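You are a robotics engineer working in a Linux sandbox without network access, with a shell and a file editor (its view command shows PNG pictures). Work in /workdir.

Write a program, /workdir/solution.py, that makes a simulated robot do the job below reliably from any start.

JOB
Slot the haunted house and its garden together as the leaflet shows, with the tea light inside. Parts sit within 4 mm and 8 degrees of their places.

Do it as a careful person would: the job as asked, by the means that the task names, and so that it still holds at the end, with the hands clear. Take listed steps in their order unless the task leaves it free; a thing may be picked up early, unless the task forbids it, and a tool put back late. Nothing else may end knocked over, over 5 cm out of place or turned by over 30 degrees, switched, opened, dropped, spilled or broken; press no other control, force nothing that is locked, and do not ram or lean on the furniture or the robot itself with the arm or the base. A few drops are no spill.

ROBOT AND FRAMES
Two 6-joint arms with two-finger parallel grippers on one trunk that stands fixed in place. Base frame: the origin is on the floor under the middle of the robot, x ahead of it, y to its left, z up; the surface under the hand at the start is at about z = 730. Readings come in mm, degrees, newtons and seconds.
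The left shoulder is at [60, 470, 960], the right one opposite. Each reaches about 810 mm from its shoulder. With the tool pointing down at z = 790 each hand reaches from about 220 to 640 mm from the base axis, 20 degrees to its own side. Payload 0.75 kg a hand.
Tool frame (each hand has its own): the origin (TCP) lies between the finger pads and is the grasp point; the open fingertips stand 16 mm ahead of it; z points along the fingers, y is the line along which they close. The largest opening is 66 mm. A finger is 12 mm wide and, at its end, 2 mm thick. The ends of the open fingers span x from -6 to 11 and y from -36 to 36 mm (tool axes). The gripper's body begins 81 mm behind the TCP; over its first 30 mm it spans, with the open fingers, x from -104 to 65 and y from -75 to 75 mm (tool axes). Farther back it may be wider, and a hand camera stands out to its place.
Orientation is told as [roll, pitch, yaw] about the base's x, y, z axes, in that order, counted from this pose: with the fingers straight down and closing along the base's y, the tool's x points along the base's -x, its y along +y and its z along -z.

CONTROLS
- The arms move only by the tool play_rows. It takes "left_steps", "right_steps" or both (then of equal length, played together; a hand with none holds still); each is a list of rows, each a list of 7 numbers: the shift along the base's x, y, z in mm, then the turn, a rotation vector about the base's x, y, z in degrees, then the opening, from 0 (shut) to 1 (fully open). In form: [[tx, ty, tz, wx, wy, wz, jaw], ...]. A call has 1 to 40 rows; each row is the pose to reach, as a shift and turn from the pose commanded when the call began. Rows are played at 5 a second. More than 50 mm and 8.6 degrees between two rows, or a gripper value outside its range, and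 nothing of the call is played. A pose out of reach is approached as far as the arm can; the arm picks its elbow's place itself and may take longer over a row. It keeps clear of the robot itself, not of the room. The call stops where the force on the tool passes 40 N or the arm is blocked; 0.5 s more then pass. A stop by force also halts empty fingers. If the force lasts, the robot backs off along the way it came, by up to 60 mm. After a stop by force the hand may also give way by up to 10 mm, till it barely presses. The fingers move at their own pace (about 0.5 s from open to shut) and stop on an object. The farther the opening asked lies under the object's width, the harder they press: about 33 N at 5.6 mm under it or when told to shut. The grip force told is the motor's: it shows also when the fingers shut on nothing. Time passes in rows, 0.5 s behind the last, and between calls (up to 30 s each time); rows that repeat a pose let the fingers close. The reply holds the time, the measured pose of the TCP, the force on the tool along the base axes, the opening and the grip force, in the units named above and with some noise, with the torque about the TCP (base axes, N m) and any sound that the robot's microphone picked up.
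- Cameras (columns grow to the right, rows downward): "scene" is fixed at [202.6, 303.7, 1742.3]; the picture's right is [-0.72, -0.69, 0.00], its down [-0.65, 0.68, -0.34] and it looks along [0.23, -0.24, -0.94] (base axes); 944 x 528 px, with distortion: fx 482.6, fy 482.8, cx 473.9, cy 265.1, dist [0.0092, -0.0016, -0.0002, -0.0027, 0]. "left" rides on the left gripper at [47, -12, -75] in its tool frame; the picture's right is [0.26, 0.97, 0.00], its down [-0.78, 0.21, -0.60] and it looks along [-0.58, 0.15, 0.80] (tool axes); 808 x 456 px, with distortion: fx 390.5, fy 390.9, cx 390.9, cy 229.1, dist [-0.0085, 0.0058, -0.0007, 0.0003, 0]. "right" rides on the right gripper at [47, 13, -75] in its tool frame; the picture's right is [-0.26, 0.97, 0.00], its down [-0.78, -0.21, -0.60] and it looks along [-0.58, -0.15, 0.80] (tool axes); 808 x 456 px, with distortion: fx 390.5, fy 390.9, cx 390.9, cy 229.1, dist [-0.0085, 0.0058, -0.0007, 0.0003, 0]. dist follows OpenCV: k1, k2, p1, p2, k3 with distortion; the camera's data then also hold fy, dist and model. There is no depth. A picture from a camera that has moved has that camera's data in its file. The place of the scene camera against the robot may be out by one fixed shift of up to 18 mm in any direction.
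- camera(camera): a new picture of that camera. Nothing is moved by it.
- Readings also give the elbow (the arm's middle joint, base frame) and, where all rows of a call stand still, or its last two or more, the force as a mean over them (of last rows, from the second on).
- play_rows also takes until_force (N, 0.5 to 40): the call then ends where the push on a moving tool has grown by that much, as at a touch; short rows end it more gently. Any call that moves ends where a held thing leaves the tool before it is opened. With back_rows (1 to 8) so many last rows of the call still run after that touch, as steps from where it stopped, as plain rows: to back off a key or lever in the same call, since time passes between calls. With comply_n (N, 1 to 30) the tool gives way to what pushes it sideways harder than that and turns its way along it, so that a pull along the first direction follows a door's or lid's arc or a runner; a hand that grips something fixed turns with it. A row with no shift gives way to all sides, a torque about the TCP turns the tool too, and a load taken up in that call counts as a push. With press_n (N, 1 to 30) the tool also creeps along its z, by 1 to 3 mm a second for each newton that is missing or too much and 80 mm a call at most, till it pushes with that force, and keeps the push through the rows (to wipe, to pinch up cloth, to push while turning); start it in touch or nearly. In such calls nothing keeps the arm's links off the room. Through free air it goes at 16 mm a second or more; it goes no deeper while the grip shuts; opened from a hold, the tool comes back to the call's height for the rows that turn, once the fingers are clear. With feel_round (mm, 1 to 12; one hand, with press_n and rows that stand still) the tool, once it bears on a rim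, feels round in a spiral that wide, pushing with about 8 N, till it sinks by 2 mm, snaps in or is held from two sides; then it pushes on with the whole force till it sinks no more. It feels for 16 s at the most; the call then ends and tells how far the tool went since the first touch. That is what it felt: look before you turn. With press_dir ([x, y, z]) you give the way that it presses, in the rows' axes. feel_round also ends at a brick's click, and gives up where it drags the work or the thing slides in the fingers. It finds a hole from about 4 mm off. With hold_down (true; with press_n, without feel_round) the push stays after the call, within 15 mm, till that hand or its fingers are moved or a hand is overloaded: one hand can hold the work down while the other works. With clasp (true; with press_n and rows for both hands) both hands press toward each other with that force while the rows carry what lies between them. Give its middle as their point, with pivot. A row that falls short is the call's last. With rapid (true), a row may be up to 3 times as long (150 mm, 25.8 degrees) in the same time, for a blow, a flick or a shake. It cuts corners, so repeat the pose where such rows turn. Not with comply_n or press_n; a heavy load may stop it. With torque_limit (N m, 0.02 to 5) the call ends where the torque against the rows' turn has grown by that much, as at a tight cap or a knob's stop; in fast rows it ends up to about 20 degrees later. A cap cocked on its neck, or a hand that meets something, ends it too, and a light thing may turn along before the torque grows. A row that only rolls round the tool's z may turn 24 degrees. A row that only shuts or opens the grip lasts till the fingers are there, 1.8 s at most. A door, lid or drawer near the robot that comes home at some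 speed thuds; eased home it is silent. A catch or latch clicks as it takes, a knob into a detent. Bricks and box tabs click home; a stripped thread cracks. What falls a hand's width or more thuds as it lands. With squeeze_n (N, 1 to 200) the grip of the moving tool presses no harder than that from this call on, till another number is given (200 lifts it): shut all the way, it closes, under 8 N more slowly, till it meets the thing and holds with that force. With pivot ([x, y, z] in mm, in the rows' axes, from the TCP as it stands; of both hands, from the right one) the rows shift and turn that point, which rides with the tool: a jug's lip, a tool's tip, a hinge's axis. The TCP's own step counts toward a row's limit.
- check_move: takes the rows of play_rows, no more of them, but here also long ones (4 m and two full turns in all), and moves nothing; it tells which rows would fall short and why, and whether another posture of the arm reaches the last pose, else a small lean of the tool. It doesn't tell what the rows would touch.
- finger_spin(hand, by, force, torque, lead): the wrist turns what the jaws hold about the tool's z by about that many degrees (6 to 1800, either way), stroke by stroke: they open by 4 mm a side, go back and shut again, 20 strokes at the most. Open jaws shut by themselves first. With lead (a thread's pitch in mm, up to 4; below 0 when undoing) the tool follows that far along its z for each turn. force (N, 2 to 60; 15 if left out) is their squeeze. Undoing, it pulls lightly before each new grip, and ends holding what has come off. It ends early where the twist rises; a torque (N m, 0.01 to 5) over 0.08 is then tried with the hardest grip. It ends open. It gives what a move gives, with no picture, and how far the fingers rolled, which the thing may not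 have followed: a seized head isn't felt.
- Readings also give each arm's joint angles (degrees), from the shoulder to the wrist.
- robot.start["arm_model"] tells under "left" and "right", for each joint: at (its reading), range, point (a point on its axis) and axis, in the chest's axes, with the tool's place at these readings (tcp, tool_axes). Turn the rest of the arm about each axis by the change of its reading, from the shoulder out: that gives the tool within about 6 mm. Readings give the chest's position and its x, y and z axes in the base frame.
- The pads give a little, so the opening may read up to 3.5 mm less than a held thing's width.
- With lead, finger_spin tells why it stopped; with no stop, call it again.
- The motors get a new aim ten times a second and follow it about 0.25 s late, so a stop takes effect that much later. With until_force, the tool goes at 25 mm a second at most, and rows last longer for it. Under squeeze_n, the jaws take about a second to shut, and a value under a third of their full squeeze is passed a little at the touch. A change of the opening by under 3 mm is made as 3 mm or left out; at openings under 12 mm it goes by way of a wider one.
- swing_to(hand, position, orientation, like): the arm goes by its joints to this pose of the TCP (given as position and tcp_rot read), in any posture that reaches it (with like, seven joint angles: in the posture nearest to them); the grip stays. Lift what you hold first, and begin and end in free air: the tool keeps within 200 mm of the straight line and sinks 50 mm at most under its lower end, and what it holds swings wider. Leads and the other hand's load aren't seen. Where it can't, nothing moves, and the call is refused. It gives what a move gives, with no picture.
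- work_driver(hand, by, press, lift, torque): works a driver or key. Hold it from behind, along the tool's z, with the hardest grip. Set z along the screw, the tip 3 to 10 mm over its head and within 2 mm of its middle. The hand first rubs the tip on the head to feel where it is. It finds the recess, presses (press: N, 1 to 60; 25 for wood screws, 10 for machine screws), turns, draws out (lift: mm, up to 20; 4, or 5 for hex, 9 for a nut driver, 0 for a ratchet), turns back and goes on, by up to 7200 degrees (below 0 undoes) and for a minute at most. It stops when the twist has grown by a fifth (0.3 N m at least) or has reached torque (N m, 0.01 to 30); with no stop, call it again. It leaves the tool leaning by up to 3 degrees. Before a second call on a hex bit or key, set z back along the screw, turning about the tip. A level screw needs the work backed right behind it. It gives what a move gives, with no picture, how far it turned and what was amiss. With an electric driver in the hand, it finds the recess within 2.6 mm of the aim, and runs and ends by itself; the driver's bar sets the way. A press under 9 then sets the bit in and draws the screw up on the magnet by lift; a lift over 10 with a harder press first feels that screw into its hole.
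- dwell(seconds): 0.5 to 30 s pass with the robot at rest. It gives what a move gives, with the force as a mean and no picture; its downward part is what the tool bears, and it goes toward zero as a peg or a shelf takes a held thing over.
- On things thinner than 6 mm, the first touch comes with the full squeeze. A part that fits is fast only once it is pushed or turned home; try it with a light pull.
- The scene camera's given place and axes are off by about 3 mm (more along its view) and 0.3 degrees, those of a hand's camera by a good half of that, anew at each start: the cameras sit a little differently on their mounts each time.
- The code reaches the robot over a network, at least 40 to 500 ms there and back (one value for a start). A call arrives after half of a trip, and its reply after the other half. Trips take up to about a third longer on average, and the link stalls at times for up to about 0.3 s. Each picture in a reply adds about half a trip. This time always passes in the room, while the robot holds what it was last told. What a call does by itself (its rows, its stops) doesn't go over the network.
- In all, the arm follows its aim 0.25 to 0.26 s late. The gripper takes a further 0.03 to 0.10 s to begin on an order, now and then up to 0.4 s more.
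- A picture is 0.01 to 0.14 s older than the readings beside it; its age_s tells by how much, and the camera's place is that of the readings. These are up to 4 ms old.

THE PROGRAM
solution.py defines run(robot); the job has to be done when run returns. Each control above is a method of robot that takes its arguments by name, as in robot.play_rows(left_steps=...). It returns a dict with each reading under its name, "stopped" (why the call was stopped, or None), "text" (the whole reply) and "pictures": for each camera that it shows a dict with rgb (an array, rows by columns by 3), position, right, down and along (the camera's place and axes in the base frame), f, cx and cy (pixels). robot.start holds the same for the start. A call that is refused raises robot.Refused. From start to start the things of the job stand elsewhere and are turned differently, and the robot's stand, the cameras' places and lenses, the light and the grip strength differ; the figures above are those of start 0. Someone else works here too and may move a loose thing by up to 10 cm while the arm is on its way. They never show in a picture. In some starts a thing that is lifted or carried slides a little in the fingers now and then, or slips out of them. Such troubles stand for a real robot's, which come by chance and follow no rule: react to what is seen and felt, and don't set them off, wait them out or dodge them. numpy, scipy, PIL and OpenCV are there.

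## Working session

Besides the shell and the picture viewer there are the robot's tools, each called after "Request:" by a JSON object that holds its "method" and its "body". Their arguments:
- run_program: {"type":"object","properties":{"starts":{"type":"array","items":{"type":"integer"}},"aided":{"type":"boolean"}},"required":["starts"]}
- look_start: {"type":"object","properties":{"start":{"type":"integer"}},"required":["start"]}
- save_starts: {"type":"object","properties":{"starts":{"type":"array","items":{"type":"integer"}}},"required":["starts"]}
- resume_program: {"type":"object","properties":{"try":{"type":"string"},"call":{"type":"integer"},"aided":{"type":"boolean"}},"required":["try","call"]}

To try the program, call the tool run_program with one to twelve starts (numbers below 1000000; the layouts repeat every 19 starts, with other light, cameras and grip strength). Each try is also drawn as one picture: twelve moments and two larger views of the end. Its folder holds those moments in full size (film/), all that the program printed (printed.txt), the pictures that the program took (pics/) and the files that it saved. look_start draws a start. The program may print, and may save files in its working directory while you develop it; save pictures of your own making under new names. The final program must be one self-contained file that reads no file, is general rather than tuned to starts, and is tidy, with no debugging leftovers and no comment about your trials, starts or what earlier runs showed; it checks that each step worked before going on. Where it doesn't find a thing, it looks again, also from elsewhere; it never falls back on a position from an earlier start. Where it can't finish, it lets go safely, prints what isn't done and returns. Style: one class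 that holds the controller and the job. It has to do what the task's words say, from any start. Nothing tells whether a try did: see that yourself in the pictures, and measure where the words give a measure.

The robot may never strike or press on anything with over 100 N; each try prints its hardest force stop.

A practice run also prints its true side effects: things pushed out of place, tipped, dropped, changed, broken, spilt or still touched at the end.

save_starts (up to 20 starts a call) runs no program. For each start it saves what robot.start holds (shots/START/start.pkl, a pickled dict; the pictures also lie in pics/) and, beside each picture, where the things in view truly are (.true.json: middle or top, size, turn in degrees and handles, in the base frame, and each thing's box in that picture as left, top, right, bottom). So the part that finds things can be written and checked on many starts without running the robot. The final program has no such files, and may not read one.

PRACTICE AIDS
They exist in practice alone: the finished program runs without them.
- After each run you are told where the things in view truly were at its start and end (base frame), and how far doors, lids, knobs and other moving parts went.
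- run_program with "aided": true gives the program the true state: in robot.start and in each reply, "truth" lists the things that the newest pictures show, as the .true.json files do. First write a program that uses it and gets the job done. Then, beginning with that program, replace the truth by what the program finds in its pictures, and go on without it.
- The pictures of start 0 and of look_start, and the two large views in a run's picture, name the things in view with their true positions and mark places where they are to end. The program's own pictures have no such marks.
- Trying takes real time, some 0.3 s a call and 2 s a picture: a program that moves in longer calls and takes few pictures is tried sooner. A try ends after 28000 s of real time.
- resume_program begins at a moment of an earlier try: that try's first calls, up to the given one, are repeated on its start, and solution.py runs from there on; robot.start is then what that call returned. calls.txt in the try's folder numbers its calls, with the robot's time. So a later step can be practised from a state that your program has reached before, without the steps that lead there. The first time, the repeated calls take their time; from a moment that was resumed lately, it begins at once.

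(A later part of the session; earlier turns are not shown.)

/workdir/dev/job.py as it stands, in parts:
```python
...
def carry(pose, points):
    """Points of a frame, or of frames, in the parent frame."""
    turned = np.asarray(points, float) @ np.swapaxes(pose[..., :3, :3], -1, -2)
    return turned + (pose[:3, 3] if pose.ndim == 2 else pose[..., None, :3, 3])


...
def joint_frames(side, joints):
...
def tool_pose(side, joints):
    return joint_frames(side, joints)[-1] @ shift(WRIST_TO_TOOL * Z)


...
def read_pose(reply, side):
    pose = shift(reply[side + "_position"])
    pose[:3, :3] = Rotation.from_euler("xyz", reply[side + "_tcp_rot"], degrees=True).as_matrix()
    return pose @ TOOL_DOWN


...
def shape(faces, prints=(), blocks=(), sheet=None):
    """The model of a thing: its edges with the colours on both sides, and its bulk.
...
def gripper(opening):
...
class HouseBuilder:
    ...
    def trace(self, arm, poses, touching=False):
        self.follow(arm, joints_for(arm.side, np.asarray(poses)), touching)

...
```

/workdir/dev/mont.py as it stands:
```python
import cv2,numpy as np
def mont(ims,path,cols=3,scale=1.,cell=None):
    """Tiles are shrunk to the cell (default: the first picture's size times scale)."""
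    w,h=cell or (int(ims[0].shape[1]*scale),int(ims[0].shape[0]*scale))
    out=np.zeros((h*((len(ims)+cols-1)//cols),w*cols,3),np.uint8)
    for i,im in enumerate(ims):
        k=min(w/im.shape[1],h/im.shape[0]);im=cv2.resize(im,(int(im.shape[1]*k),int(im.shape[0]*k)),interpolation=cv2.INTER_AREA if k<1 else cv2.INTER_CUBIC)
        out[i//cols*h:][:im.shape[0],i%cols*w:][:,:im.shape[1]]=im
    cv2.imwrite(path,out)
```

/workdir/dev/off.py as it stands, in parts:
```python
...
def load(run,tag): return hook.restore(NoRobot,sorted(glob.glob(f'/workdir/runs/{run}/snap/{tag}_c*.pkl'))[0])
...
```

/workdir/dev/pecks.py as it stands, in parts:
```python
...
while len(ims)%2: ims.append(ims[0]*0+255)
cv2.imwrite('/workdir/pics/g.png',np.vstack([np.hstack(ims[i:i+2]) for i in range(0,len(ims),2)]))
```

Request:
{"method": "run_program", "body": {"starts": [121,122,123,124,125,126,127,128,129,130,131,132], "aided": true}}

```text
start 121: the program ran to its end; ended at 2645 s after 930 calls; force stops 0; side effects: ball was pushed out of place; picture: runs/034_start121/film.png
truly, at the start (base frame, mm): garden base middle [481.0, -12.0, 745.0], turned 91.0 degrees; door wall middle [585.0, 230.0, 804.0], turned -90.0 degrees; window wall middle [585.0, 357.0, 804.0], turned -90.0 degrees; side wall middle [520.0, 230.0, 772.0], turned -90.0 degrees; side wall middle [520.0, 357.0, 772.0], turned -90.0 degrees; black tree middle [582.0, -240.0, 797.0], turned -90.0 degrees; brown tree middle [582.0, -355.0, 792.0], turned -90.0 degrees; card ghost middle [517.0, -240.0, 775.0], turned -90.0 degrees; card pumpkin middle [456.0, -365.0, 767.0], turned -90.0 degrees; gravestone middle [457.0, -220.0, 768.0], turned -90.0 degrees; gravestone middle [456.0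, -290.0, 768.0], turned -90.0 degrees; fence middle [460.0, 230.0, 763.0], turned -90.0 degrees; fence middle [460.0, 357.0, 763.0], turned -90.0 degrees; card bat middle [516.0, -340.0, 763.0], turned -90.0 degrees; tea light middle [291.0, -181.0, 756.0], turned 59.0 degrees; roof middle [319.0, 306.0, 781.0], turned -120.0 degrees
truly, at the end (base frame, mm): garden base middle [449.0, -20.0, 745.0], turned 88.0 degrees; door wall middle [444.0, -35.0, 804.0], turned -92.0 degrees; window wall middle [376.0, -33.0, 804.0], turned -92.0 degrees; side wall middle [411.0, 7.0, 782.0], turned -2.0 degrees; side wall middle [409.0, -76.0, 782.0], turned 178.0 degrees; black tree middle [400.0, 80.0, 797.0], turned -92.0 degrees; brown tree middle [400.0, 80.0, 802.0], turned 179.0 degrees; card ghost middle [482.0, -209.0, 772.0], turned -90.0 degrees; card pumpkin middle [485.0, -83.0, 767.0], turned -92.0 degrees; gravestone middle [492.0, 90.0, 776.0], turned -69.0 degrees; gravestone middle [489.0, 35.0, 768.0], turned 87.0 degrees; fence middle [534.0, 62.0, 763.0], turned -91.0 degrees; fence middle [528.0, -117.0, 763.0], turned 88.0 degrees; card bat middle [515.0, -341.0, 763.0], turned -90.0 degrees; tea light middle [411.0, -33.0, 764.0], turned -105.0 degrees; roof middle [497.0, 153.0, 772.0], turned -174.0 degrees
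At the side wall: staged drop.
At the roof: staged drop.
At the roof: no grasp takes the roof to its place.
At the roof: no grasp takes the roof to its place.
At the roof: no grasp takes the roof to its place.
At the roof: no grasp takes the roof to its place.
GAVEUP roof
At the gravestone: staged drop.
At the gravestone: the gravestone is nowhere to be seen.
At the gravestone: no grasp takes the gravestone to its place.
At the gravestone: no grasp takes the gravestone to its place.
At the gravestone: no grasp takes the gravestone to its place.
GAVEUP gravestone
At the pumpkin: staged drop.
At the ghost: staged drop.
At the ghost: the ghost is nowhere to be seen.
At the ghost: the ghost is nowhere to be seen.
At the ghost: the ghost is nowhere to be seen.
At the ghost: the ghost is nowhere to be seen.
GAVEUP ghost
At the fence: the fence doesn't go home.
At the fence: the fence isn't seen over the base.
FAIL end
13 set 2644.7 cpu 653

start 122: the program ran to its end; ended at 2434 s after 821 calls; force stops 0; side effects: none; picture: runs/034_start122/film.png
truly, at the start (base frame, mm): garden base middle [449.0, 15.0, 745.0], turned -177.0 degrees; door wall middle [615.0, 280.0, 804.0], turned -90.0 degrees; window wall middle [615.0, 407.0, 804.0], turned -90.0 degrees; side wall middle [550.0, 280.0, 772.0], turned -90.0 degrees; side wall middle [550.0, 407.0, 772.0], turned -90.0 degrees; black tree middle [615.0, -190.0, 797.0], turned -90.0 degrees; brown tree middle [616.0, -305.0, 792.0], turned -90.0 degrees; card ghost middle [550.0, -190.0, 775.0], turned -90.0 degrees; gravestone middle [490.0, -170.0, 768.0], turned -90.0 degrees; gravestone middle [490.0, -240.0, 768.0], turned -90.0 degrees; fence middle [490.0, 280.0, 763.0], turned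 -90.0 degrees; fence middle [490.0, 407.0, 763.0], turned -90.0 degrees; card bat middle [550.0, -290.0, 763.0], turned -90.0 degrees; tea light middle [301.0, -173.0, 756.0], turned 103.0 degrees; roof middle [363.0, 410.0, 781.0], turned -29.0 degrees; tower middle [363.0, -220.0, 796.0], turned -85.0 degrees
truly, at the end (base frame, mm): garden base middle [416.0, 50.0, 745.0], turned 179.0 degrees; door wall middle [430.0, 46.0, 804.0], turned -1.0 degrees; window wall middle [430.0, -21.0, 804.0], turned -1.0 degrees; side wall middle [388.0, 13.0, 782.0], turned -91.0 degrees; side wall middle [472.0, 12.0, 783.0], turned -90.0 degrees; black tree middle [317.0, 0.0, 797.0], turned 179.0 degrees; brown tree middle [317.0, 0.0, 802.0], turned -91.0 degrees; card ghost middle [535.0, 85.0, 775.0], turned -1.0 degrees; card pumpkin middle [479.0, 87.0, 767.0], turned 179.0 degrees; gravestone middle [368.0, -77.0, 740.0], turned 101.0 degrees; gravestone middle [361.0, 89.0, 768.0], turned 179.0 degrees; fence middle [335.0, 118.0, 752.0], turned 11.0 degrees; fence middle [512.0, 130.0, 763.0], turned 179.0 degrees; card bat middle [430.0, 12.0, 903.0], turned 179.0 degrees; tea light middle [430.0, 12.0, 764.0], turned -111.0 degrees; roof middle [430.0, 12.0, 849.0], turned -1.0 degrees
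At the side wall: staged drop.
At the side wall: the left arm stopped: stopped in row 31 (left hand): the held thing left the tool; the commanded pose is now the measured one.
At the tower: staged drop.
At the tower: the tower is nowhere to be seen.
At the tower: the tower is nowhere to be seen.
At the tower: the tower is nowhere to be seen.
At the tower: the tower is nowhere to be seen.
GAVEUP tower
At the fence: the left arm stopped: stopped in row 23 (left hand): the held thing left the tool; the commanded pose is now the measured one.
At the fence: staged drop.
At the fence: the right hand missed the fence.
At the fence: the right hand missed the fence.
At the fence: the fence isn't seen in the right hand.
At the fence: the left arm stopped: stopped in row 5 (left hand): the held thing left the tool; the commanded pose is now the measured one.
GAVEUP fence
FAIL end
14 set 2434.1 cpu 444

start 123: the program ran to its end; ended at 1232 s after 495 calls; force stops 0; side effects: house side2 is still touched; picture: runs/034_start123/film.png
truly, at the start (base frame, mm): garden base middle [460.0, -20.0, 745.0], turned 175.0 degrees; door wall middle [615.0, 230.0, 804.0], turned -90.0 degrees; window wall middle [615.0, 357.0, 804.0], turned -90.0 degrees; side wall middle [550.0, 230.0, 772.0], turned -90.0 degrees; side wall middle [550.0, 357.0, 772.0], turned -90.0 degrees; black tree middle [615.0, -240.0, 797.0], turned -90.0 degrees; brown tree middle [616.0, -355.0, 792.0], turned -90.0 degrees; card ghost middle [550.0, -240.0, 775.0], turned -90.0 degrees; card pumpkin middle [490.0, -365.0, 767.0], turned -90.0 degrees; gravestone middle [490.0, -220.0, 768.0], turned -90.0 degrees; gravestone middle [490.0, -290.0, 768.0], turned -90.0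 degrees; fence middle [490.0, 230.0, 763.0], turned -90.0 degrees; fence middle [490.0, 357.0, 763.0], turned -90.0 degrees; card bat middle [550.0, -340.0, 763.0], turned -90.0 degrees; tea light middle [322.0, -213.0, 756.0], turned -131.0 degrees; roof middle [377.0, 335.0, 781.0], turned -69.0 degrees
truly, at the end (base frame, mm): garden base middle [426.0, 1.0, 745.0], turned 177.0 degrees; door wall middle [454.0, -48.0, 1083.0], turned -149.0 degrees; window wall middle [437.0, -76.0, 804.0], turned 177.0 degrees; side wall middle [406.0, -64.0, 1088.0], turned 159.0 degrees; black tree middle [615.0, -240.0, 797.0], turned -90.0 degrees; brown tree middle [616.0, -355.0, 792.0], turned -90.0 degrees; card ghost middle [550.0, -240.0, 775.0], turned -90.0 degrees; card pumpkin middle [490.0, -365.0, 767.0], turned -90.0 degrees; gravestone middle [490.0, -220.0, 768.0], turned -90.0 degrees; gravestone middle [490.0, -290.0, 768.0], turned -90.0 degrees; fence middle [490.0, 230.0, 763.0], turned -90.0 degrees; fence middle [490.0, 356.0, 763.0], turned -90.0 degrees; card bat middle [550.0, -340.0, 763.0], turned -90.0 degrees; roof middle [377.0, 335.0, 781.0], turned -69.0 degrees; tower middle [363.0, -404.0, 796.0], turned -160.0 degrees; spire middle [676.0, -308.0, 774.0], turned -106.0 degrees
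At the window wall: staged drop.
At the side wall: the side wall doesn't go home.
At the side wall: the side wall doesn't go home.
At the side wall: the side wall doesn't go home.
GAVEUP side wall
FAIL put_down the right arm finds no free way
3 set 1231.6 cpu 110

start 124: the program ran to its end; ended at 2161 s after 823 calls; force stops 0; side effects: none; picture: runs/034_start124/film.png
truly, at the start (base frame, mm): garden base middle [523.0, 44.0, 745.0], turned -91.0 degrees; door wall middle [658.0, 276.0, 804.0], turned -91.0 degrees; window wall middle [661.0, 403.0, 804.0], turned -91.0 degrees; side wall middle [593.0, 277.0, 772.0], turned -91.0 degrees; side wall middle [596.0, 404.0, 772.0], turned -91.0 degrees; black tree middle [648.0, -194.0, 797.0], turned -91.0 degrees; brown tree middle [646.0, -309.0, 792.0], turned -91.0 degrees; card ghost middle [583.0, -193.0, 775.0], turned -91.0 degrees; card pumpkin middle [520.0, -317.0, 767.0], turned -91.0 degrees; gravestone middle [523.0, -172.0, 768.0], turned -91.0 degrees; gravestone middle [522.0, -242.0, 768.0], turned -91.0 degrees; fence middle [533.0, 278.0, 763.0], turned -91.0 degrees; fence middle [536.0, 405.0, 763.0], turned -91.0 degrees; card bat middle [580.0, -293.0, 763.0], turned -91.0 degrees; tea light middle [338.0, -7.0, 756.0], turned 37.0 degrees; roof middle [424.0, 301.0, 781.0], turned -91.0 degrees
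truly, at the end (base frame, mm): garden base middle [491.0, 65.0, 745.0], turned -115.0 degrees; door wall middle [501.0, 77.0, 804.0], turned -115.0 degrees; window wall middle [562.0, 48.0, 804.0], turned -115.0 degrees; side wall middle [514.0, 25.0, 782.0], turned -25.0 degrees; side wall middle [549.0, 100.0, 782.0], turned -25.0 degrees; black tree middle [497.0, -45.0, 797.0], turned -114.0 degrees; brown tree middle [497.0, -45.0, 802.0], turned 155.0 degrees; card ghost middle [506.0, 188.0, 775.0], turned -115.0 degrees; card pumpkin middle [483.0, 138.0, 767.0], turned 65.0 degrees; gravestone middle [408.0, -24.0, 768.0], turned -115.0 degrees; gravestone middle [433.0, 31.0, 768.0], turned -115.0 degrees; fence middle [381.0, 23.0, 763.0], turned 65.0 degrees; fence middle [456.0, 186.0, 763.0], turned 65.0 degrees; card bat middle [531.0, 63.0, 903.0], turned -115.0 degrees; roof middle [531.0, 63.0, 849.0], turned 65.0 degrees; tower middle [585.0, 149.0, 798.0], turned 65.0 degrees
At the tea light: staged drop.
At the fence: staged drop.
At the fence: the left arm stopped: stopped in row 22 (left hand): the held thing left the tool; the commanded pose is now the measured one.
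All parts are in their places.
17 set 2161.2 cpu 244

start 125: the program ran to its end; ended at 3233 s after 1161 calls; force stops 0; side effects: house stone1 on the floor; picture: runs/034_start125/film.png
truly, at the start (base frame, mm): garden base middle [535.0, -105.0, 745.0], turned -90.0 degrees; door wall middle [665.0, 130.0, 804.0], turned -90.0 degrees; window wall middle [665.0, 257.0, 804.0], turned -90.0 degrees; side wall middle [600.0, 130.0, 772.0], turned -90.0 degrees; side wall middle [600.0, 257.0, 772.0], turned -90.0 degrees; black tree middle [665.0, -340.0, 797.0], turned -90.0 degrees; brown tree middle [666.0, -455.0, 792.0], turned -90.0 degrees; card ghost middle [600.0, -340.0, 775.0], turned -90.0 degrees; card pumpkin middle [540.0, -465.0, 767.0], turned -90.0 degrees; gravestone middle [540.0, -320.0, 768.0], turned -90.0 degrees; gravestone middle [540.0, -390.0, 768.0], turned -90.0 degrees; fence middle [540.0, 130.0, 763.0], turned -90.0 degrees; fence middle [540.0, 257.0, 763.0], turned -90.0 degrees; card bat middle [600.0, -440.0, 763.0], turned -90.0 degrees; tea light middle [384.0, -314.0, 756.0], turned 81.0 degrees; roof middle [449.0, 271.0, 781.0], turned -97.0 degrees
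truly, at the end (base frame, mm): garden base middle [502.0, -123.0, 745.0], turned -88.0 degrees; door wall middle [506.0, -108.0, 804.0], turned -88.0 degrees; window wall middle [574.0, -105.0, 804.0], turned -88.0 degrees; side wall middle [542.0, -148.0, 782.0], turned 2.0 degrees; side wall middle [539.0, -64.0, 782.0], turned -178.0 degrees; black tree middle [558.0, -218.0, 797.0], turned -87.0 degrees; brown tree middle [558.0, -218.0, 802.0], turned -178.0 degrees; card ghost middle [459.0, -7.0, 775.0], turned -88.0 degrees; card pumpkin middle [462.0, -62.0, 767.0], turned -88.0 degrees; gravestone middle [467.0, -180.0, 768.0], turned 92.0 degrees; fence middle [424.0, -211.0, 763.0], turned -88.0 degrees; fence middle [416.0, -32.0, 763.0], turned 92.0 degrees; card bat middle [539.0, -106.0, 903.0], turned -88.0 degrees; tea light middle [541.0, -106.0, 764.0], turned 177.0 degrees; roof middle [539.0, -106.0, 849.0], turned -88.0 degrees; tower middle [548.0, -5.0, 798.0], turned 2.0 degrees
At the side wall: staged drop.
At the bat: staged drop.
At the black tree: staged drop.
At the gravestone: staged drop.
At the gravestone: the gravestone doesn't go home.
At the gravestone: the gravestone doesn't go home.
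At the gravestone: the gravestone doesn't go home.
At the gravestone: the gravestone doesn't go home.
GAVEUP gravestone
At the fence: staged drop.
At the fence: the right arm stopped: stopped in row 6 (right hand): the held thing left the tool; the commanded pose is now the measured one.
At the fence: the right arm stopped: stopped in row 6 (right hand): the held thing left the tool; the commanded pose is now the measured one.
FAIL end
16 set 3232.1 cpu 247

start 126: the program ran to its end; ended at 1988 s after 822 calls; force stops 0; side effects: none; picture: runs/034_start126/film.png
truly, at the start (base frame, mm): garden base middle [476.0, 48.0, 745.0], turned -93.0 degrees; door wall middle [618.0, 276.0, 804.0], turned -93.0 degrees; window wall middle [625.0, 403.0, 804.0], turned -93.0 degrees; side wall middle [553.0, 279.0, 772.0], turned -93.0 degrees; side wall middle [560.0, 406.0, 772.0], turned -93.0 degrees; black tree middle [594.0, -194.0, 797.0], turned -93.0 degrees; brown tree middle [589.0, -308.0, 792.0], turned -93.0 degrees; card ghost middle [529.0, -190.0, 775.0], turned -93.0 degrees; card pumpkin middle [463.0, -312.0, 767.0], turned -93.0 degrees; gravestone middle [470.0, -167.0, 768.0], turned -93.0 degrees; gravestone middle [467.0, -237.0, 768.0], turned -93.0 degrees; fence middle [494.0, 282.0, 763.0], turned -93.0 degrees; fence middle [500.0, 409.0, 763.0], turned -93.0 degrees; card bat middle [524.0, -290.0, 763.0], turned -93.0 degrees; tea light middle [328.0, -12.0, 756.0], turned -45.0 degrees; roof middle [387.0, 437.0, 781.0], turned -46.0 degrees
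truly, at the end (base frame, mm): garden base middle [458.0, 70.0, 745.0], turned -87.0 degrees; door wall middle [461.0, 86.0, 804.0], turned -87.0 degrees; window wall middle [529.0, 89.0, 804.0], turned -87.0 degrees; side wall middle [497.0, 45.0, 782.0], turned 3.0 degrees; side wall middle [493.0, 129.0, 782.0], turned 3.0 degrees; black tree middle [515.0, -25.0, 797.0], turned -87.0 degrees; brown tree middle [514.0, -25.0, 802.0], turned -179.0 degrees; card ghost middle [414.0, 186.0, 775.0], turned 93.0 degrees; card pumpkin middle [417.0, 130.0, 767.0], turned -87.0 degrees; gravestone middle [425.0, -48.0, 768.0], turned -87.0 degrees; gravestone middle [423.0, 13.0, 768.0], turned -87.0 degrees; fence middle [380.0, -18.0, 763.0], turned -87.0 degrees; fence middle [371.0, 161.0, 763.0], turned 93.0 degrees; card bat middle [494.0, 87.0, 903.0], turned -87.0 degrees; roof middle [494.0, 87.0, 849.0], turned 93.0 degrees; tower middle [502.0, 189.0, 798.0], turned 2.0 degrees
At the tea light: staged drop.
At the side wall: staged drop.
At the cap: the cap isn't seen over the tower.
At the pumpkin: staged drop.
At the pumpkin: the right arm stopped: stopped in row 28 (right hand): the held thing left the tool; the commanded pose is now the measured one.
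At the pumpkin: the pumpkin doesn't go home.
At the ghost: staged drop.
All parts are in their places.
17 set 1988.3 cpu 198

start 127: the program ran to its end; ended at 1705 s after 607 calls; force stops 0; side effects: ball was pushed out of place; picture: runs/034_start127/film.png
truly, at the start (base frame, mm): garden base middle [485.0, -105.0, 745.0], turned -90.0 degrees; door wall middle [615.0, 130.0, 804.0], turned -90.0 degrees; window wall middle [615.0, 257.0, 804.0], turned -90.0 degrees; side wall middle [550.0, 130.0, 772.0], turned -90.0 degrees; side wall middle [550.0, 257.0, 772.0], turned -90.0 degrees; black tree middle [615.0, -340.0, 797.0], turned -90.0 degrees; brown tree middle [616.0, -455.0, 792.0], turned -90.0 degrees; card ghost middle [550.0, -340.0, 775.0], turned -90.0 degrees; card pumpkin middle [490.0, -465.0, 767.0], turned -90.0 degrees; gravestone middle [490.0, -320.0, 768.0], turned -90.0 degrees; gravestone middle [490.0, -390.0, 768.0], turned -90.0 degrees; fence middle [490.0, 130.0, 763.0], turned -90.0 degrees; fence middle [490.0, 257.0, 763.0], turned -90.0 degrees; card bat middle [550.0, -440.0, 763.0], turned -90.0 degrees; tea light middle [345.0, -340.0, 756.0], turned -174.0 degrees; roof middle [357.0, 121.0, 781.0], turned 2.0 degrees
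truly, at the end (base frame, mm): garden base middle [443.0, -127.0, 745.0], turned -68.0 degrees; door wall middle [573.0, 146.0, 788.0], turned -90.0 degrees; window wall middle [504.0, -85.0, 804.0], turned -68.0 degrees; side wall middle [548.0, 131.0, 773.0], turned -90.0 degrees; side wall middle [549.0, 258.0, 772.0], turned -90.0 degrees; black tree middle [528.0, -197.0, 797.0], turned -68.0 degrees; brown tree middle [529.0, -198.0, 802.0], turned -158.0 degrees; card ghost middle [363.0, -32.0, 775.0], turned -67.0 degrees; card pumpkin middle [384.0, -83.0, 767.0], turned -68.0 degrees; gravestone middle [452.0, -249.0, 768.0], turned 112.0 degrees; gravestone middle [429.0, -193.0, 768.0], turned -68.0 degrees; fence middle [400.0, -237.0, 763.0], turned -68.0 degrees; fence middle [331.0, -71.0, 763.0], turned -67.0 degrees; card bat middle [550.0, -440.0, 763.0], turned -90.0 degrees; tea light middle [472.0, -98.0, 764.0], turned 28.0 degrees; roof middle [357.0, 121.0, 781.0], turned 2.0 degrees
At the door wall: staged drop.
At the door wall: the door wall is nowhere to be seen.
At the door wall: the door wall is nowhere to be seen.
At the door wall: the door wall is nowhere to be seen.
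At the door wall: the door wall is nowhere to be seen.
GAVEUP door wall
At the cap: the cap doesn't go home.
At the gravestone: staged drop.
FAIL end
12 set 1704.3 cpu 272

start 128: the program ran to its end; ended at 5072 s after 1837 calls; force stops 0; side effects: none; picture: runs/034_start128/film.png
truly, at the start (base frame, mm): garden base middle [484.0, 46.0, 745.0], turned -91.0 degrees; door wall middle [616.0, 280.0, 804.0], turned -91.0 degrees; window wall middle [618.0, 407.0, 804.0], turned -91.0 degrees; side wall middle [551.0, 280.0, 772.0], turned -91.0 degrees; side wall middle [553.0, 407.0, 772.0], turned -91.0 degrees; black tree middle [611.0, -190.0, 797.0], turned -91.0 degrees; brown tree middle [611.0, -305.0, 792.0], turned -91.0 degrees; card ghost middle [546.0, -190.0, 775.0], turned -91.0 degrees; card pumpkin middle [485.0, -314.0, 767.0], turned -91.0 degrees; gravestone middle [487.0, -169.0, 768.0], turned -91.0 degrees; gravestone middle [486.0, -239.0, 768.0], turned -91.0 degrees; fence middle [491.0, 281.0, 763.0], turned -91.0 degrees; fence middle [493.0, 408.0, 763.0], turned -91.0 degrees; card bat middle [545.0, -290.0, 763.0], turned -91.0 degrees; tea light middle [332.0, 144.0, 756.0], turned -94.0 degrees; roof middle [364.0, 378.0, 781.0], turned 135.0 degrees
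truly, at the end (base frame, mm): garden base middle [473.0, 82.0, 745.0], turned -86.0 degrees; door wall middle [407.0, 50.0, 752.0], turned -16.0 degrees; window wall middle [475.0, 97.0, 804.0], turned -86.0 degrees; side wall middle [511.0, 63.0, 782.0], turned 13.0 degrees; side wall middle [507.0, 136.0, 782.0], turned -5.0 degrees; black tree middle [511.0, -120.0, 749.0], turned -89.0 degrees; brown tree middle [607.0, -305.0, 792.0], turned -90.0 degrees; card ghost middle [327.0, -74.0, 740.0], turned -34.0 degrees; card pumpkin middle [431.0, 141.0, 767.0], turned 94.0 degrees; gravestone middle [483.0, -170.0, 768.0], turned -90.0 degrees; gravestone middle [443.0, -36.0, 768.0], turned -85.0 degrees; fence middle [355.0, -269.0, 760.0], turned -86.0 degrees; fence middle [384.0, 170.0, 763.0], turned -86.0 degrees; card bat middle [283.0, -127.0, 740.0], turned -91.0 degrees; roof middle [528.0, 128.0, 816.0], turned -90.0 degrees; tower middle [515.0, 201.0, 798.0], turned 94.0 degrees
At the door wall: staged drop.
At the bat: staged drop.
At the bat: the bat isn't seen over the roof.
At the bat: the roof is nowhere to be seen.
GAVEUP bat
At the tower: the right arm finds no free way.
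At the cap: staged drop.
At the black tree: staged drop.
At the black tree: the black tree is nowhere to be seen.
At the black tree: the black tree is nowhere to be seen.
At the black tree: the black tree is nowhere to be seen.
At the black tree: the black tree is nowhere to be seen.
GAVEUP black tree
At the gravestone: the gravestone doesn't go home.
At the gravestone: the gravestone doesn't go home.
At the gravestone: the gravestone doesn't go home.
At the gravestone: the gravestone doesn't go home.
At the gravestone: the gravestone doesn't go home.
GAVEUP gravestone
At the fence: staged drop.
At the fence: the fence isn't seen in the left hand.
At the fence: the left arm stopped: stopped in row 6 (left hand): the held thing left the tool; the commanded pose is now the measured one.
At the fence: the fence doesn't go home.
At the fence: the fence doesn't go home.
At the fence: the fence isn't seen over the base.
At the fence: the fence isn't seen over the base.
At the fence: the fence doesn't go home.
GAVEUP fence
FAIL end
12 set 5071.5 cpu 619

start 129: the program ran to its end; ended at 2395 s after 830 calls; force stops 0; side effects: none; picture: runs/034_start129/film.png
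truly, at the start (base frame, mm): garden base middle [482.0, 49.0, 745.0], turned -91.0 degrees; door wall middle [614.0, 283.0, 804.0], turned -91.0 degrees; window wall middle [616.0, 410.0, 804.0], turned -91.0 degrees; side wall middle [549.0, 284.0, 772.0], turned -91.0 degrees; side wall middle [551.0, 411.0, 772.0], turned -91.0 degrees; black tree middle [609.0, -187.0, 797.0], turned -91.0 degrees; brown tree middle [608.0, -302.0, 792.0], turned -91.0 degrees; card ghost middle [544.0, -186.0, 775.0], turned -91.0 degrees; card pumpkin middle [482.0, -311.0, 767.0], turned -91.0 degrees; gravestone middle [484.0, -166.0, 768.0], turned -91.0 degrees; gravestone middle [483.0, -236.0, 768.0], turned -91.0 degrees; fence middle [489.0, 284.0, 763.0], turned -91.0 degrees; fence middle [491.0, 411.0, 763.0], turned -91.0 degrees; card bat middle [542.0, -286.0, 763.0], turned -91.0 degrees; tea light middle [341.0, -166.0, 756.0], turned -19.0 degrees; roof middle [347.0, 341.0, 781.0], turned -107.0 degrees
truly, at the end (base frame, mm): garden base middle [453.0, 69.0, 745.0], turned -89.0 degrees; door wall middle [456.0, 84.0, 804.0], turned -88.0 degrees; window wall middle [524.0, 86.0, 804.0], turned -88.0 degrees; side wall middle [491.0, 43.0, 782.0], turned -178.0 degrees; black tree middle [554.0, -65.0, 756.0], turned -134.0 degrees; brown tree middle [557.0, -106.0, 749.0], turned -139.0 degrees; card ghost middle [412.0, 186.0, 775.0], turned -88.0 degrees; card pumpkin middle [413.0, 130.0, 767.0], turned -89.0 degrees; gravestone middle [418.0, -48.0, 768.0], turned -88.0 degrees; gravestone middle [416.0, 11.0, 768.0], turned 91.0 degrees; fence middle [373.0, -18.0, 763.0], turned -88.0 degrees; fence middle [368.0, 162.0, 763.0], turned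 91.0 degrees; card bat middle [492.0, 85.0, 903.0], turned -88.0 degrees; tea light middle [491.0, 84.0, 764.0], turned -17.0 degrees; roof middle [492.0, 85.0, 849.0], turned 92.0 degrees; tower middle [500.0, 186.0, 798.0], turned 92.0 degrees
At the side wall: staged drop.
At the brown tree: staged drop.
At the brown tree: the brown tree is nowhere to be seen.
At the brown tree: the brown tree is nowhere to be seen.
At the brown tree: the right arm stopped: stopped in row 4 (right hand): the held thing left the tool; the commanded pose is now the measured one.
At the brown tree: the brown tree isn't where it was.
GAVEUP brown tree
At the gravestone: staged drop.
FAIL end
16 set 2393.8 cpu 293

start 130: the program ran to its end; ended at 2220 s after 829 calls; force stops 0; side effects: none; picture: runs/034_start130/film.png
truly, at the start (base frame, mm): garden base middle [485.0, 45.0, 745.0], turned -90.0 degrees; door wall middle [615.0, 280.0, 804.0], turned -90.0 degrees; window wall middle [615.0, 407.0, 804.0], turned -90.0 degrees; side wall middle [550.0, 280.0, 772.0], turned -90.0 degrees; side wall middle [550.0, 407.0, 772.0], turned -90.0 degrees; black tree middle [615.0, -190.0, 797.0], turned -90.0 degrees; brown tree middle [616.0, -305.0, 792.0], turned -90.0 degrees; card ghost middle [550.0, -190.0, 775.0], turned -90.0 degrees; card pumpkin middle [490.0, -315.0, 767.0], turned -90.0 degrees; gravestone middle [490.0, -170.0, 768.0], turned -90.0 degrees; gravestone middle [490.0, -240.0, 768.0], turned -90.0 degrees; fence middle [490.0, 280.0, 763.0], turned -90.0 degrees; fence middle [490.0, 407.0, 763.0], turned -90.0 degrees; card bat middle [550.0, -290.0, 763.0], turned -90.0 degrees; tea light middle [310.0, -125.0, 756.0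], turned -87.0 degrees; roof middle [373.0, 272.0, 781.0], turned 20.0 degrees
truly, at the end (base frame, mm): garden base middle [451.0, 66.0, 745.0], turned -102.0 degrees; door wall middle [458.0, 81.0, 804.0], turned -102.0 degrees; window wall middle [524.0, 66.0, 804.0], turned -102.0 degrees; side wall middle [482.0, 32.0, 782.0], turned -12.0 degrees; side wall middle [500.0, 114.0, 782.0], turned 168.0 degrees; black tree middle [481.0, -40.0, 797.0], turned -102.0 degrees; brown tree middle [480.0, -40.0, 802.0], turned -12.0 degrees; card ghost middle [438.0, 190.0, 775.0], turned -102.0 degrees; card pumpkin middle [426.0, 135.0, 767.0], turned -102.0 degrees; gravestone middle [389.0, -39.0, 768.0], turned -102.0 degrees; gravestone middle [402.0, 20.0, 768.0], turned -102.0 degrees; fence middle [489.0, 280.0, 763.0], turned -89.0 degrees; fence middle [352.0, 1.0, 763.0], turned -102.0 degrees; card bat middle [491.0, 73.0, 903.0], turned -102.0 degrees; tea light middle [491.0, 72.0, 764.0], turned -84.0 degrees; roof middle [491.0, 73.0, 849.0], turned -102.0 degrees
At the tower: staged drop.
At the brown tree: staged drop.
At the gravestone: staged drop.
At the fence: staged drop.
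At the fence: the left arm stopped: stopped in row 11 (left hand): the held thing left the tool; the commanded pose is now the measured one.
At the fence: the left arm stopped: stopped in row 13 (left hand): the held thing left the tool; the commanded pose is now the measured one.
At the fence: the left arm stopped: stopped in row 12 (left hand): the held thing left the tool; the commanded pose is now the measured one.
At the fence: the left arm stopped: stopped in row 10 (left hand): the held thing left the tool; the commanded pose is now the measured one.
GAVEUP fence
FAIL end
16 set 2220.0 cpu 267

start 131: the program ran to its end; ended at 1855 s after 672 calls; force stops 0; side effects: none; picture: runs/034_start131/film.png
truly, at the start (base frame, mm): garden base middle [485.0, -105.0, 745.0], turned -90.0 degrees; door wall middle [615.0, 130.0, 804.0], turned -90.0 degrees; window wall middle [615.0, 257.0, 804.0], turned -90.0 degrees; side wall middle [550.0, 130.0, 772.0], turned -90.0 degrees; side wall middle [550.0, 257.0, 772.0], turned -90.0 degrees; black tree middle [615.0, -340.0, 797.0], turned -90.0 degrees; brown tree middle [616.0, -455.0, 792.0], turned -90.0 degrees; card ghost middle [550.0, -340.0, 775.0], turned -90.0 degrees; card pumpkin middle [490.0, -465.0, 767.0], turned -90.0 degrees; gravestone middle [490.0, -320.0, 768.0], turned -90.0 degrees; gravestone middle [490.0, -390.0, 768.0], turned -90.0 degrees; fence middle [490.0, 130.0, 763.0], turned -90.0 degrees; fence middle [490.0, 257.0, 763.0], turned -90.0 degrees; card bat middle [550.0, -440.0, 763.0], turned -90.0 degrees; tea light middle [315.0, -229.0, 756.0], turned -98.0 degrees; roof middle [370.0, 180.0, 781.0], turned -25.0 degrees
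truly, at the end (base frame, mm): garden base middle [451.0, -101.0, 745.0], turned -77.0 degrees; door wall middle [451.0, -85.0, 804.0], turned -77.0 degrees; window wall middle [517.0, -70.0, 804.0], turned -77.0 degrees; side wall middle [494.0, -118.0, 782.0], turned 13.0 degrees; side wall middle [474.0, -36.0, 782.0], turned -167.0 degrees; black tree middle [524.0, -185.0, 797.0], turned -77.0 degrees; brown tree middle [525.0, -185.0, 802.0], turned -167.0 degrees; card ghost middle [387.0, 5.0, 775.0], turned -77.0 degrees; card pumpkin middle [400.0, -49.0, 767.0], turned 103.0 degrees; gravestone middle [441.0, -223.0, 768.0], turned 103.0 degrees; gravestone middle [427.0, -165.0, 768.0], turned 103.0 degrees; fence middle [391.0, -203.0, 763.0], turned -77.0 degrees; fence middle [349.0, -27.0, 763.0], turned 103.0 degrees; card bat middle [487.0, -77.0, 903.0], turned 103.0 degrees; tea light middle [485.0, -77.0, 764.0], turned 32.0 degrees; roof middle [487.0, -77.0, 849.0], turned -77.0 degrees
At the side wall: staged drop.
All parts are in their places.
17 set 1854.9 cpu 167

start 132: the program ran to its end; ended at 2200 s after 766 calls; force stops 0; side effects: none; picture: runs/034_start132/film.png
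truly, at the start (base frame, mm): garden base middle [475.0, -109.0, 745.0], turned -91.0 degrees; door wall middle [608.0, 125.0, 804.0], turned -91.0 degrees; window wall middle [610.0, 252.0, 804.0], turned -91.0 degrees; side wall middle [543.0, 126.0, 772.0], turned -91.0 degrees; side wall middle [545.0, 253.0, 772.0], turned -91.0 degrees; black tree middle [602.0, -345.0, 797.0], turned -91.0 degrees; brown tree middle [602.0, -460.0, 792.0], turned -91.0 degrees; card ghost middle [537.0, -344.0, 775.0], turned -91.0 degrees; card pumpkin middle [476.0, -469.0, 767.0], turned -91.0 degrees; gravestone middle [478.0, -324.0, 768.0], turned -91.0 degrees; gravestone middle [477.0, -394.0, 768.0], turned -91.0 degrees; fence middle [483.0, 126.0, 763.0], turned -91.0 degrees; fence middle [485.0, 253.0, 763.0], turned -91.0 degrees; card bat middle [536.0, -444.0, 763.0], turned -91.0 degrees; tea light middle [290.0, -285.0, 756.0], turned -132.0 degrees; roof middle [395.0, 298.0, 776.0], turned 92.0 degrees
truly, at the end (base frame, mm): garden base middle [442.0, -104.0, 745.0], turned -78.0 degrees; door wall middle [612.0, 112.0, 752.0], turned -78.0 degrees; window wall middle [509.0, -75.0, 804.0], turned -78.0 degrees; side wall middle [544.0, 126.0, 772.0], turned -90.0 degrees; side wall middle [545.0, 253.0, 772.0], turned -90.0 degrees; black tree middle [514.0, -189.0, 797.0], turned -78.0 degrees; brown tree middle [514.0, -189.0, 802.0], turned -167.0 degrees; card ghost middle [380.0, 3.0, 775.0], turned -78.0 degrees; card pumpkin middle [392.0, -52.0, 767.0], turned -78.0 degrees; gravestone middle [430.0, -226.0, 768.0], turned 102.0 degrees; gravestone middle [417.0, -166.0, 768.0], turned 102.0 degrees; fence middle [380.0, -204.0, 763.0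], turned -78.0 degrees; fence middle [342.0, -29.0, 763.0], turned 102.0 degrees; card bat middle [535.0, -443.0, 763.0], turned -91.0 degrees; tea light middle [477.0, -82.0, 764.0], turned 75.0 degrees; roof middle [395.0, 298.0, 776.0], turned 92.0 degrees
At the door wall: staged drop.
At the door wall: no grasp takes the door wall to its place.
At the door wall: no grasp takes the door wall to its place.
At the door wall: no grasp takes the door wall to its place.
At the door wall: no grasp takes the door wall to its place.
GAVEUP door wall
At the brown tree: the brown tree doesn't go home.
At the gravestone: staged drop.
At the pumpkin: staged drop.
At the ghost: staged drop.
At the fence: staged drop.
At the fence: the left hand missed the fence.
FAIL end
12 set 2198.9 cpu 212
```

```bash
cd /workdir; ls runs/034_start127 runs/034_start127/film; grep -il "ball" runs/034_start127/*.txt runs/034_start127/pics/*.json 2>/dev/null | head; ls shots | head -30; grep -h -o '"name": "[^"]*"' shots/*/pics/*.true.json 2>/dev/null | sort | uniq -c | sort -rn | head -40
```

```text
runs/034_start127:
calls.txt
film
film.png
ov
pics
printed.txt
snap
solution.py
trace.txt
view059.pkl
view060.pkl
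view061.pkl
view062.pkl
view063.pkl
view064.pkl
view065.pkl
view068.pkl
view069.pkl
view070.pkl
view071.pkl
view072.pkl
view073.pkl
view074.pkl
view077.pkl
view078.pkl
view079.pkl
view080.pkl
view081.pkl
view082.pkl
view083.pkl
view086.pkl
view087.pkl
view088.pkl
view089.pkl
view090.pkl
view091.pkl

runs/034_start127/film:
00_0s.png
01_43s.png
02_95s.png
03_150s.png
04_239s.png
05_386s.png
06_537s.png
07_851s.png
08_1008s.png
09_1180s.png
10_1459s.png
11_1705s.png
0
1
10
11
12
13
14
15
16
17
18
2
3
4
5
6
7
8
9
    114 "name": "side wall"
    114 "name": "gravestone"
    111 "name": "fence"
     57 "name": "window wall"
     57 "name": "tea light"
     57 "name": "roof"
     57 "name": "garden base"
     57 "name": "door wall"
     57 "name": "card ghost"
     57 "name": "card bat"
     57 "name": "brown tree"
     57 "name": "black tree"
     54 "name": "card pumpkin"
      6 "name": "tower"
```

View /workdir/runs/034_start127/film.png

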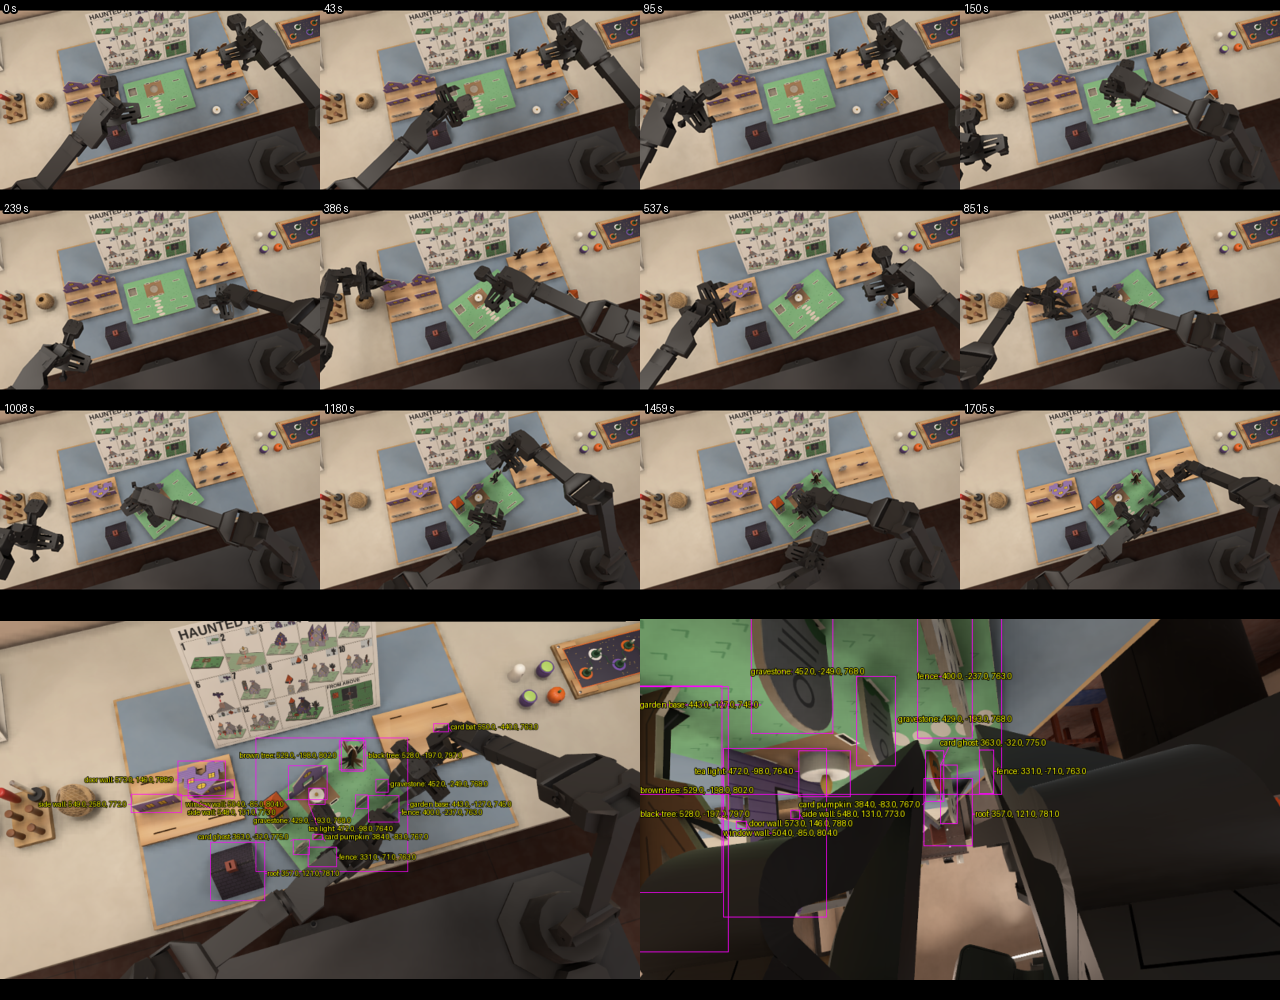

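```bash
cd /workdir && cat > /tmp/low.py <<'EOF'
import sys,re,glob;sys.path.insert(0,'/workdir/dev')
import numpy as np, job as J
def scan(run,lim=150):
    out=[];ctx=''
    for line in open(f'/workdir/runs/{run}/trace.txt'):
        if '> ' in line: ctx=line.split('>')[1].strip()
        m=re.search(r'^ *(\d+) c(\d+) +f ([lr]) .* q \[([^\]]*)\]',line)
        if not m: continue
        side='left' if m[3]=='l' else 'right';q=np.array(m[4].split(),float)
        g=J.gripper(66);pts=J.carry(J.tool_pose(side,q),g.cloud);f=J.carry(J.joint_frames(side,q)[2],J.FOREARM_BULK.cloud);pts=np.vstack([pts,f])
        out.append((int(m[1]),side,ctx,pts))
    return out
if __name__=='__main__':
  for run in sys.argv[1:]:
    for t,side,ctx,pts in scan(run):
        p=pts[(pts[:,1]>400)];
        if len(p) and p[:,2].min()<860: print(run,t,side,ctx,p[p[:,2].argmin()].round())
EOF
python3 /tmp/low.py 034_start127 034_start121; cat shots/13/pics/*scene*.true.json 2>/dev/null | head -c 600; ls shots/13/pics
```

```text
034_start127 375 left grip left window wall [638. 462. 857.]
034_start127 378 left grip left window wall [596. 433. 833.]
034_start127 386 left lift left rack [638. 433. 857.]
034_start127 483 left seek door wall [539. 486. 789.]
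034_start127 579 left seek door wall [561. 421. 796.]
034_start121 430 left grip left side wall [492. 528. 773.]
034_start121 434 left grip left side wall [495. 478. 757.]
034_start121 441 left lift left rack [491. 479. 782.]
034_start121 1291 left seek gravestone [580. 400. 800.]
034_start121 1306 left seek gravestone [569. 401. 846.]
034_start121 1321 left let_go left [569. 401. 846.]
034_start121 1322 left let_go left [566. 401. 856.]
{"time_s": 0.0, "things": [{"name": "garden base", "centre": [485.0, -105.0, 745.0], "size": [300.0, 200.0, 12.0], "yaw": -90.0, "tilt": 0, "foot_top_z": [739.0, 751.0], "box": [366, 167, 563, 335]}, {"name": "door wall", "centre": [615.0, 130.0, 804.0], "size": [108.0, 3.0, 124.0], "yaw": -90.0, "tilt": 0, "foot_top_z": [742.0, 866.0], "box": [281, 235, 343, 275]}, {"name": "window wall", "centre": [615.0, 257.0, 804.0], "size": [108.0, 3.0, 124.0], "yaw": -90.0, "tilt": 0, "foot_top_z": [742.0, 866.0], "box": [214, 273, 280, 313]}, {"name": "side wall", "centre": [550.0, 130.0, 772.0], "size000_left.json
000_left.png
000_left.true.json
000_right.json
000_right.png
000_right.true.json
000_scene.json
000_scene.png
000_scene.true.json
```

View /workdir/runs/034_start121/film.png

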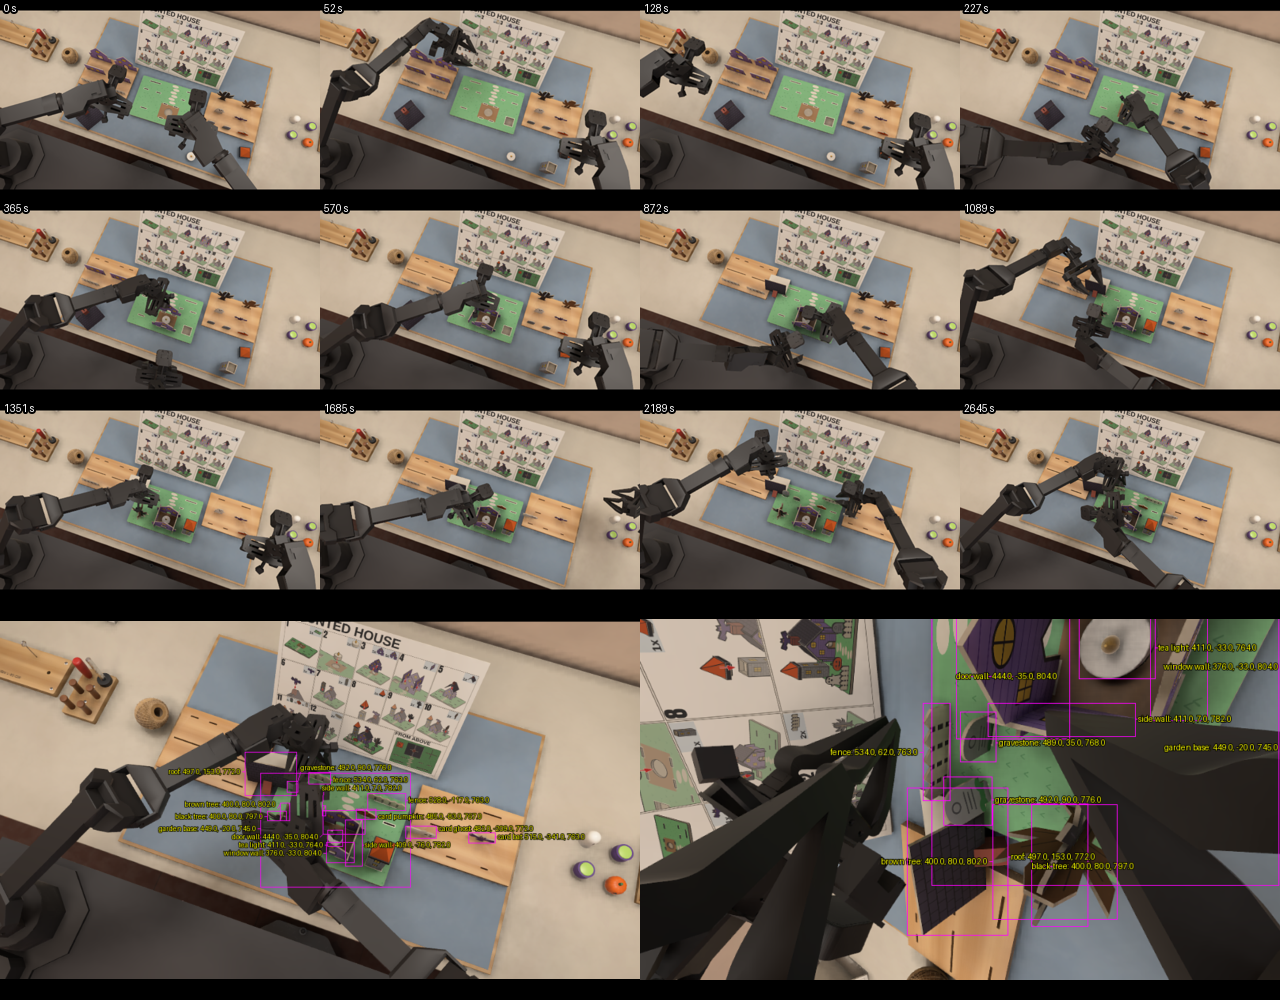

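```bash
cd /workdir && cat > /tmp/top.py <<'EOF'
import sys,json,cv2,numpy as np;sys.path.insert(0,'/workdir/dev')
from mont import mont
ims=[]
for s in map(int,sys.argv[1:]):
    p=json.load(open(f'/workdir/shots/{s}/pics/000_scene.json'));im=cv2.imread(f'/workdir/shots/{s}/pics/000_scene.png')
    k=2.4;xs=np.arange(950,130,-k);ys=np.arange(950,-950,-k);X,Y=np.meshgrid(xs,ys,indexing='ij')
    P=np.stack([X,Y,0*X+745],-1)-p['position'];R=np.array([p['right'],p['down'],p['along']]);C=P@R.T
    uv,_=cv2.projectPoints(C.reshape(-1,3),np.zeros(3),np.zeros(3),np.array([[p['f'],0,p['cx']],[0,p['fy'],p['cy']],[0,0,1]]),np.array(p['dist'],float))
    uv=uv.reshape(X.shape+(2,)).astype(np.float32);o=cv2.remap(im,uv[...,0],uv[...,1],cv2.INTER_LINEAR)
    for y in range(-800,801,200):
        c=int((950-y)/k);cv2.line(o,(c,0),(c,o.shape[0]),(0,255,255),1);cv2.putText(o,str(y),(c+2,12),0,.4,(0,0,255))
    for x in range(200,901,200):
        r=int((950-x)/k);cv2.line(o,(0,r),(o.shape[1],r),(0,255,255),1);cv2.putText(o,str(x),(2,r-2),0,.4,(0,0,255))
    cv2.putText(o,str(s),(30,40),0,1,(255,0,255),2);ims.append(o)
mont(ims,'/workdir/pics/g.png',2)
EOF
python3 /tmp/top.py 0 1 2 3 4 5 6 7 8 9 && echo ok
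```

```text
ok
```

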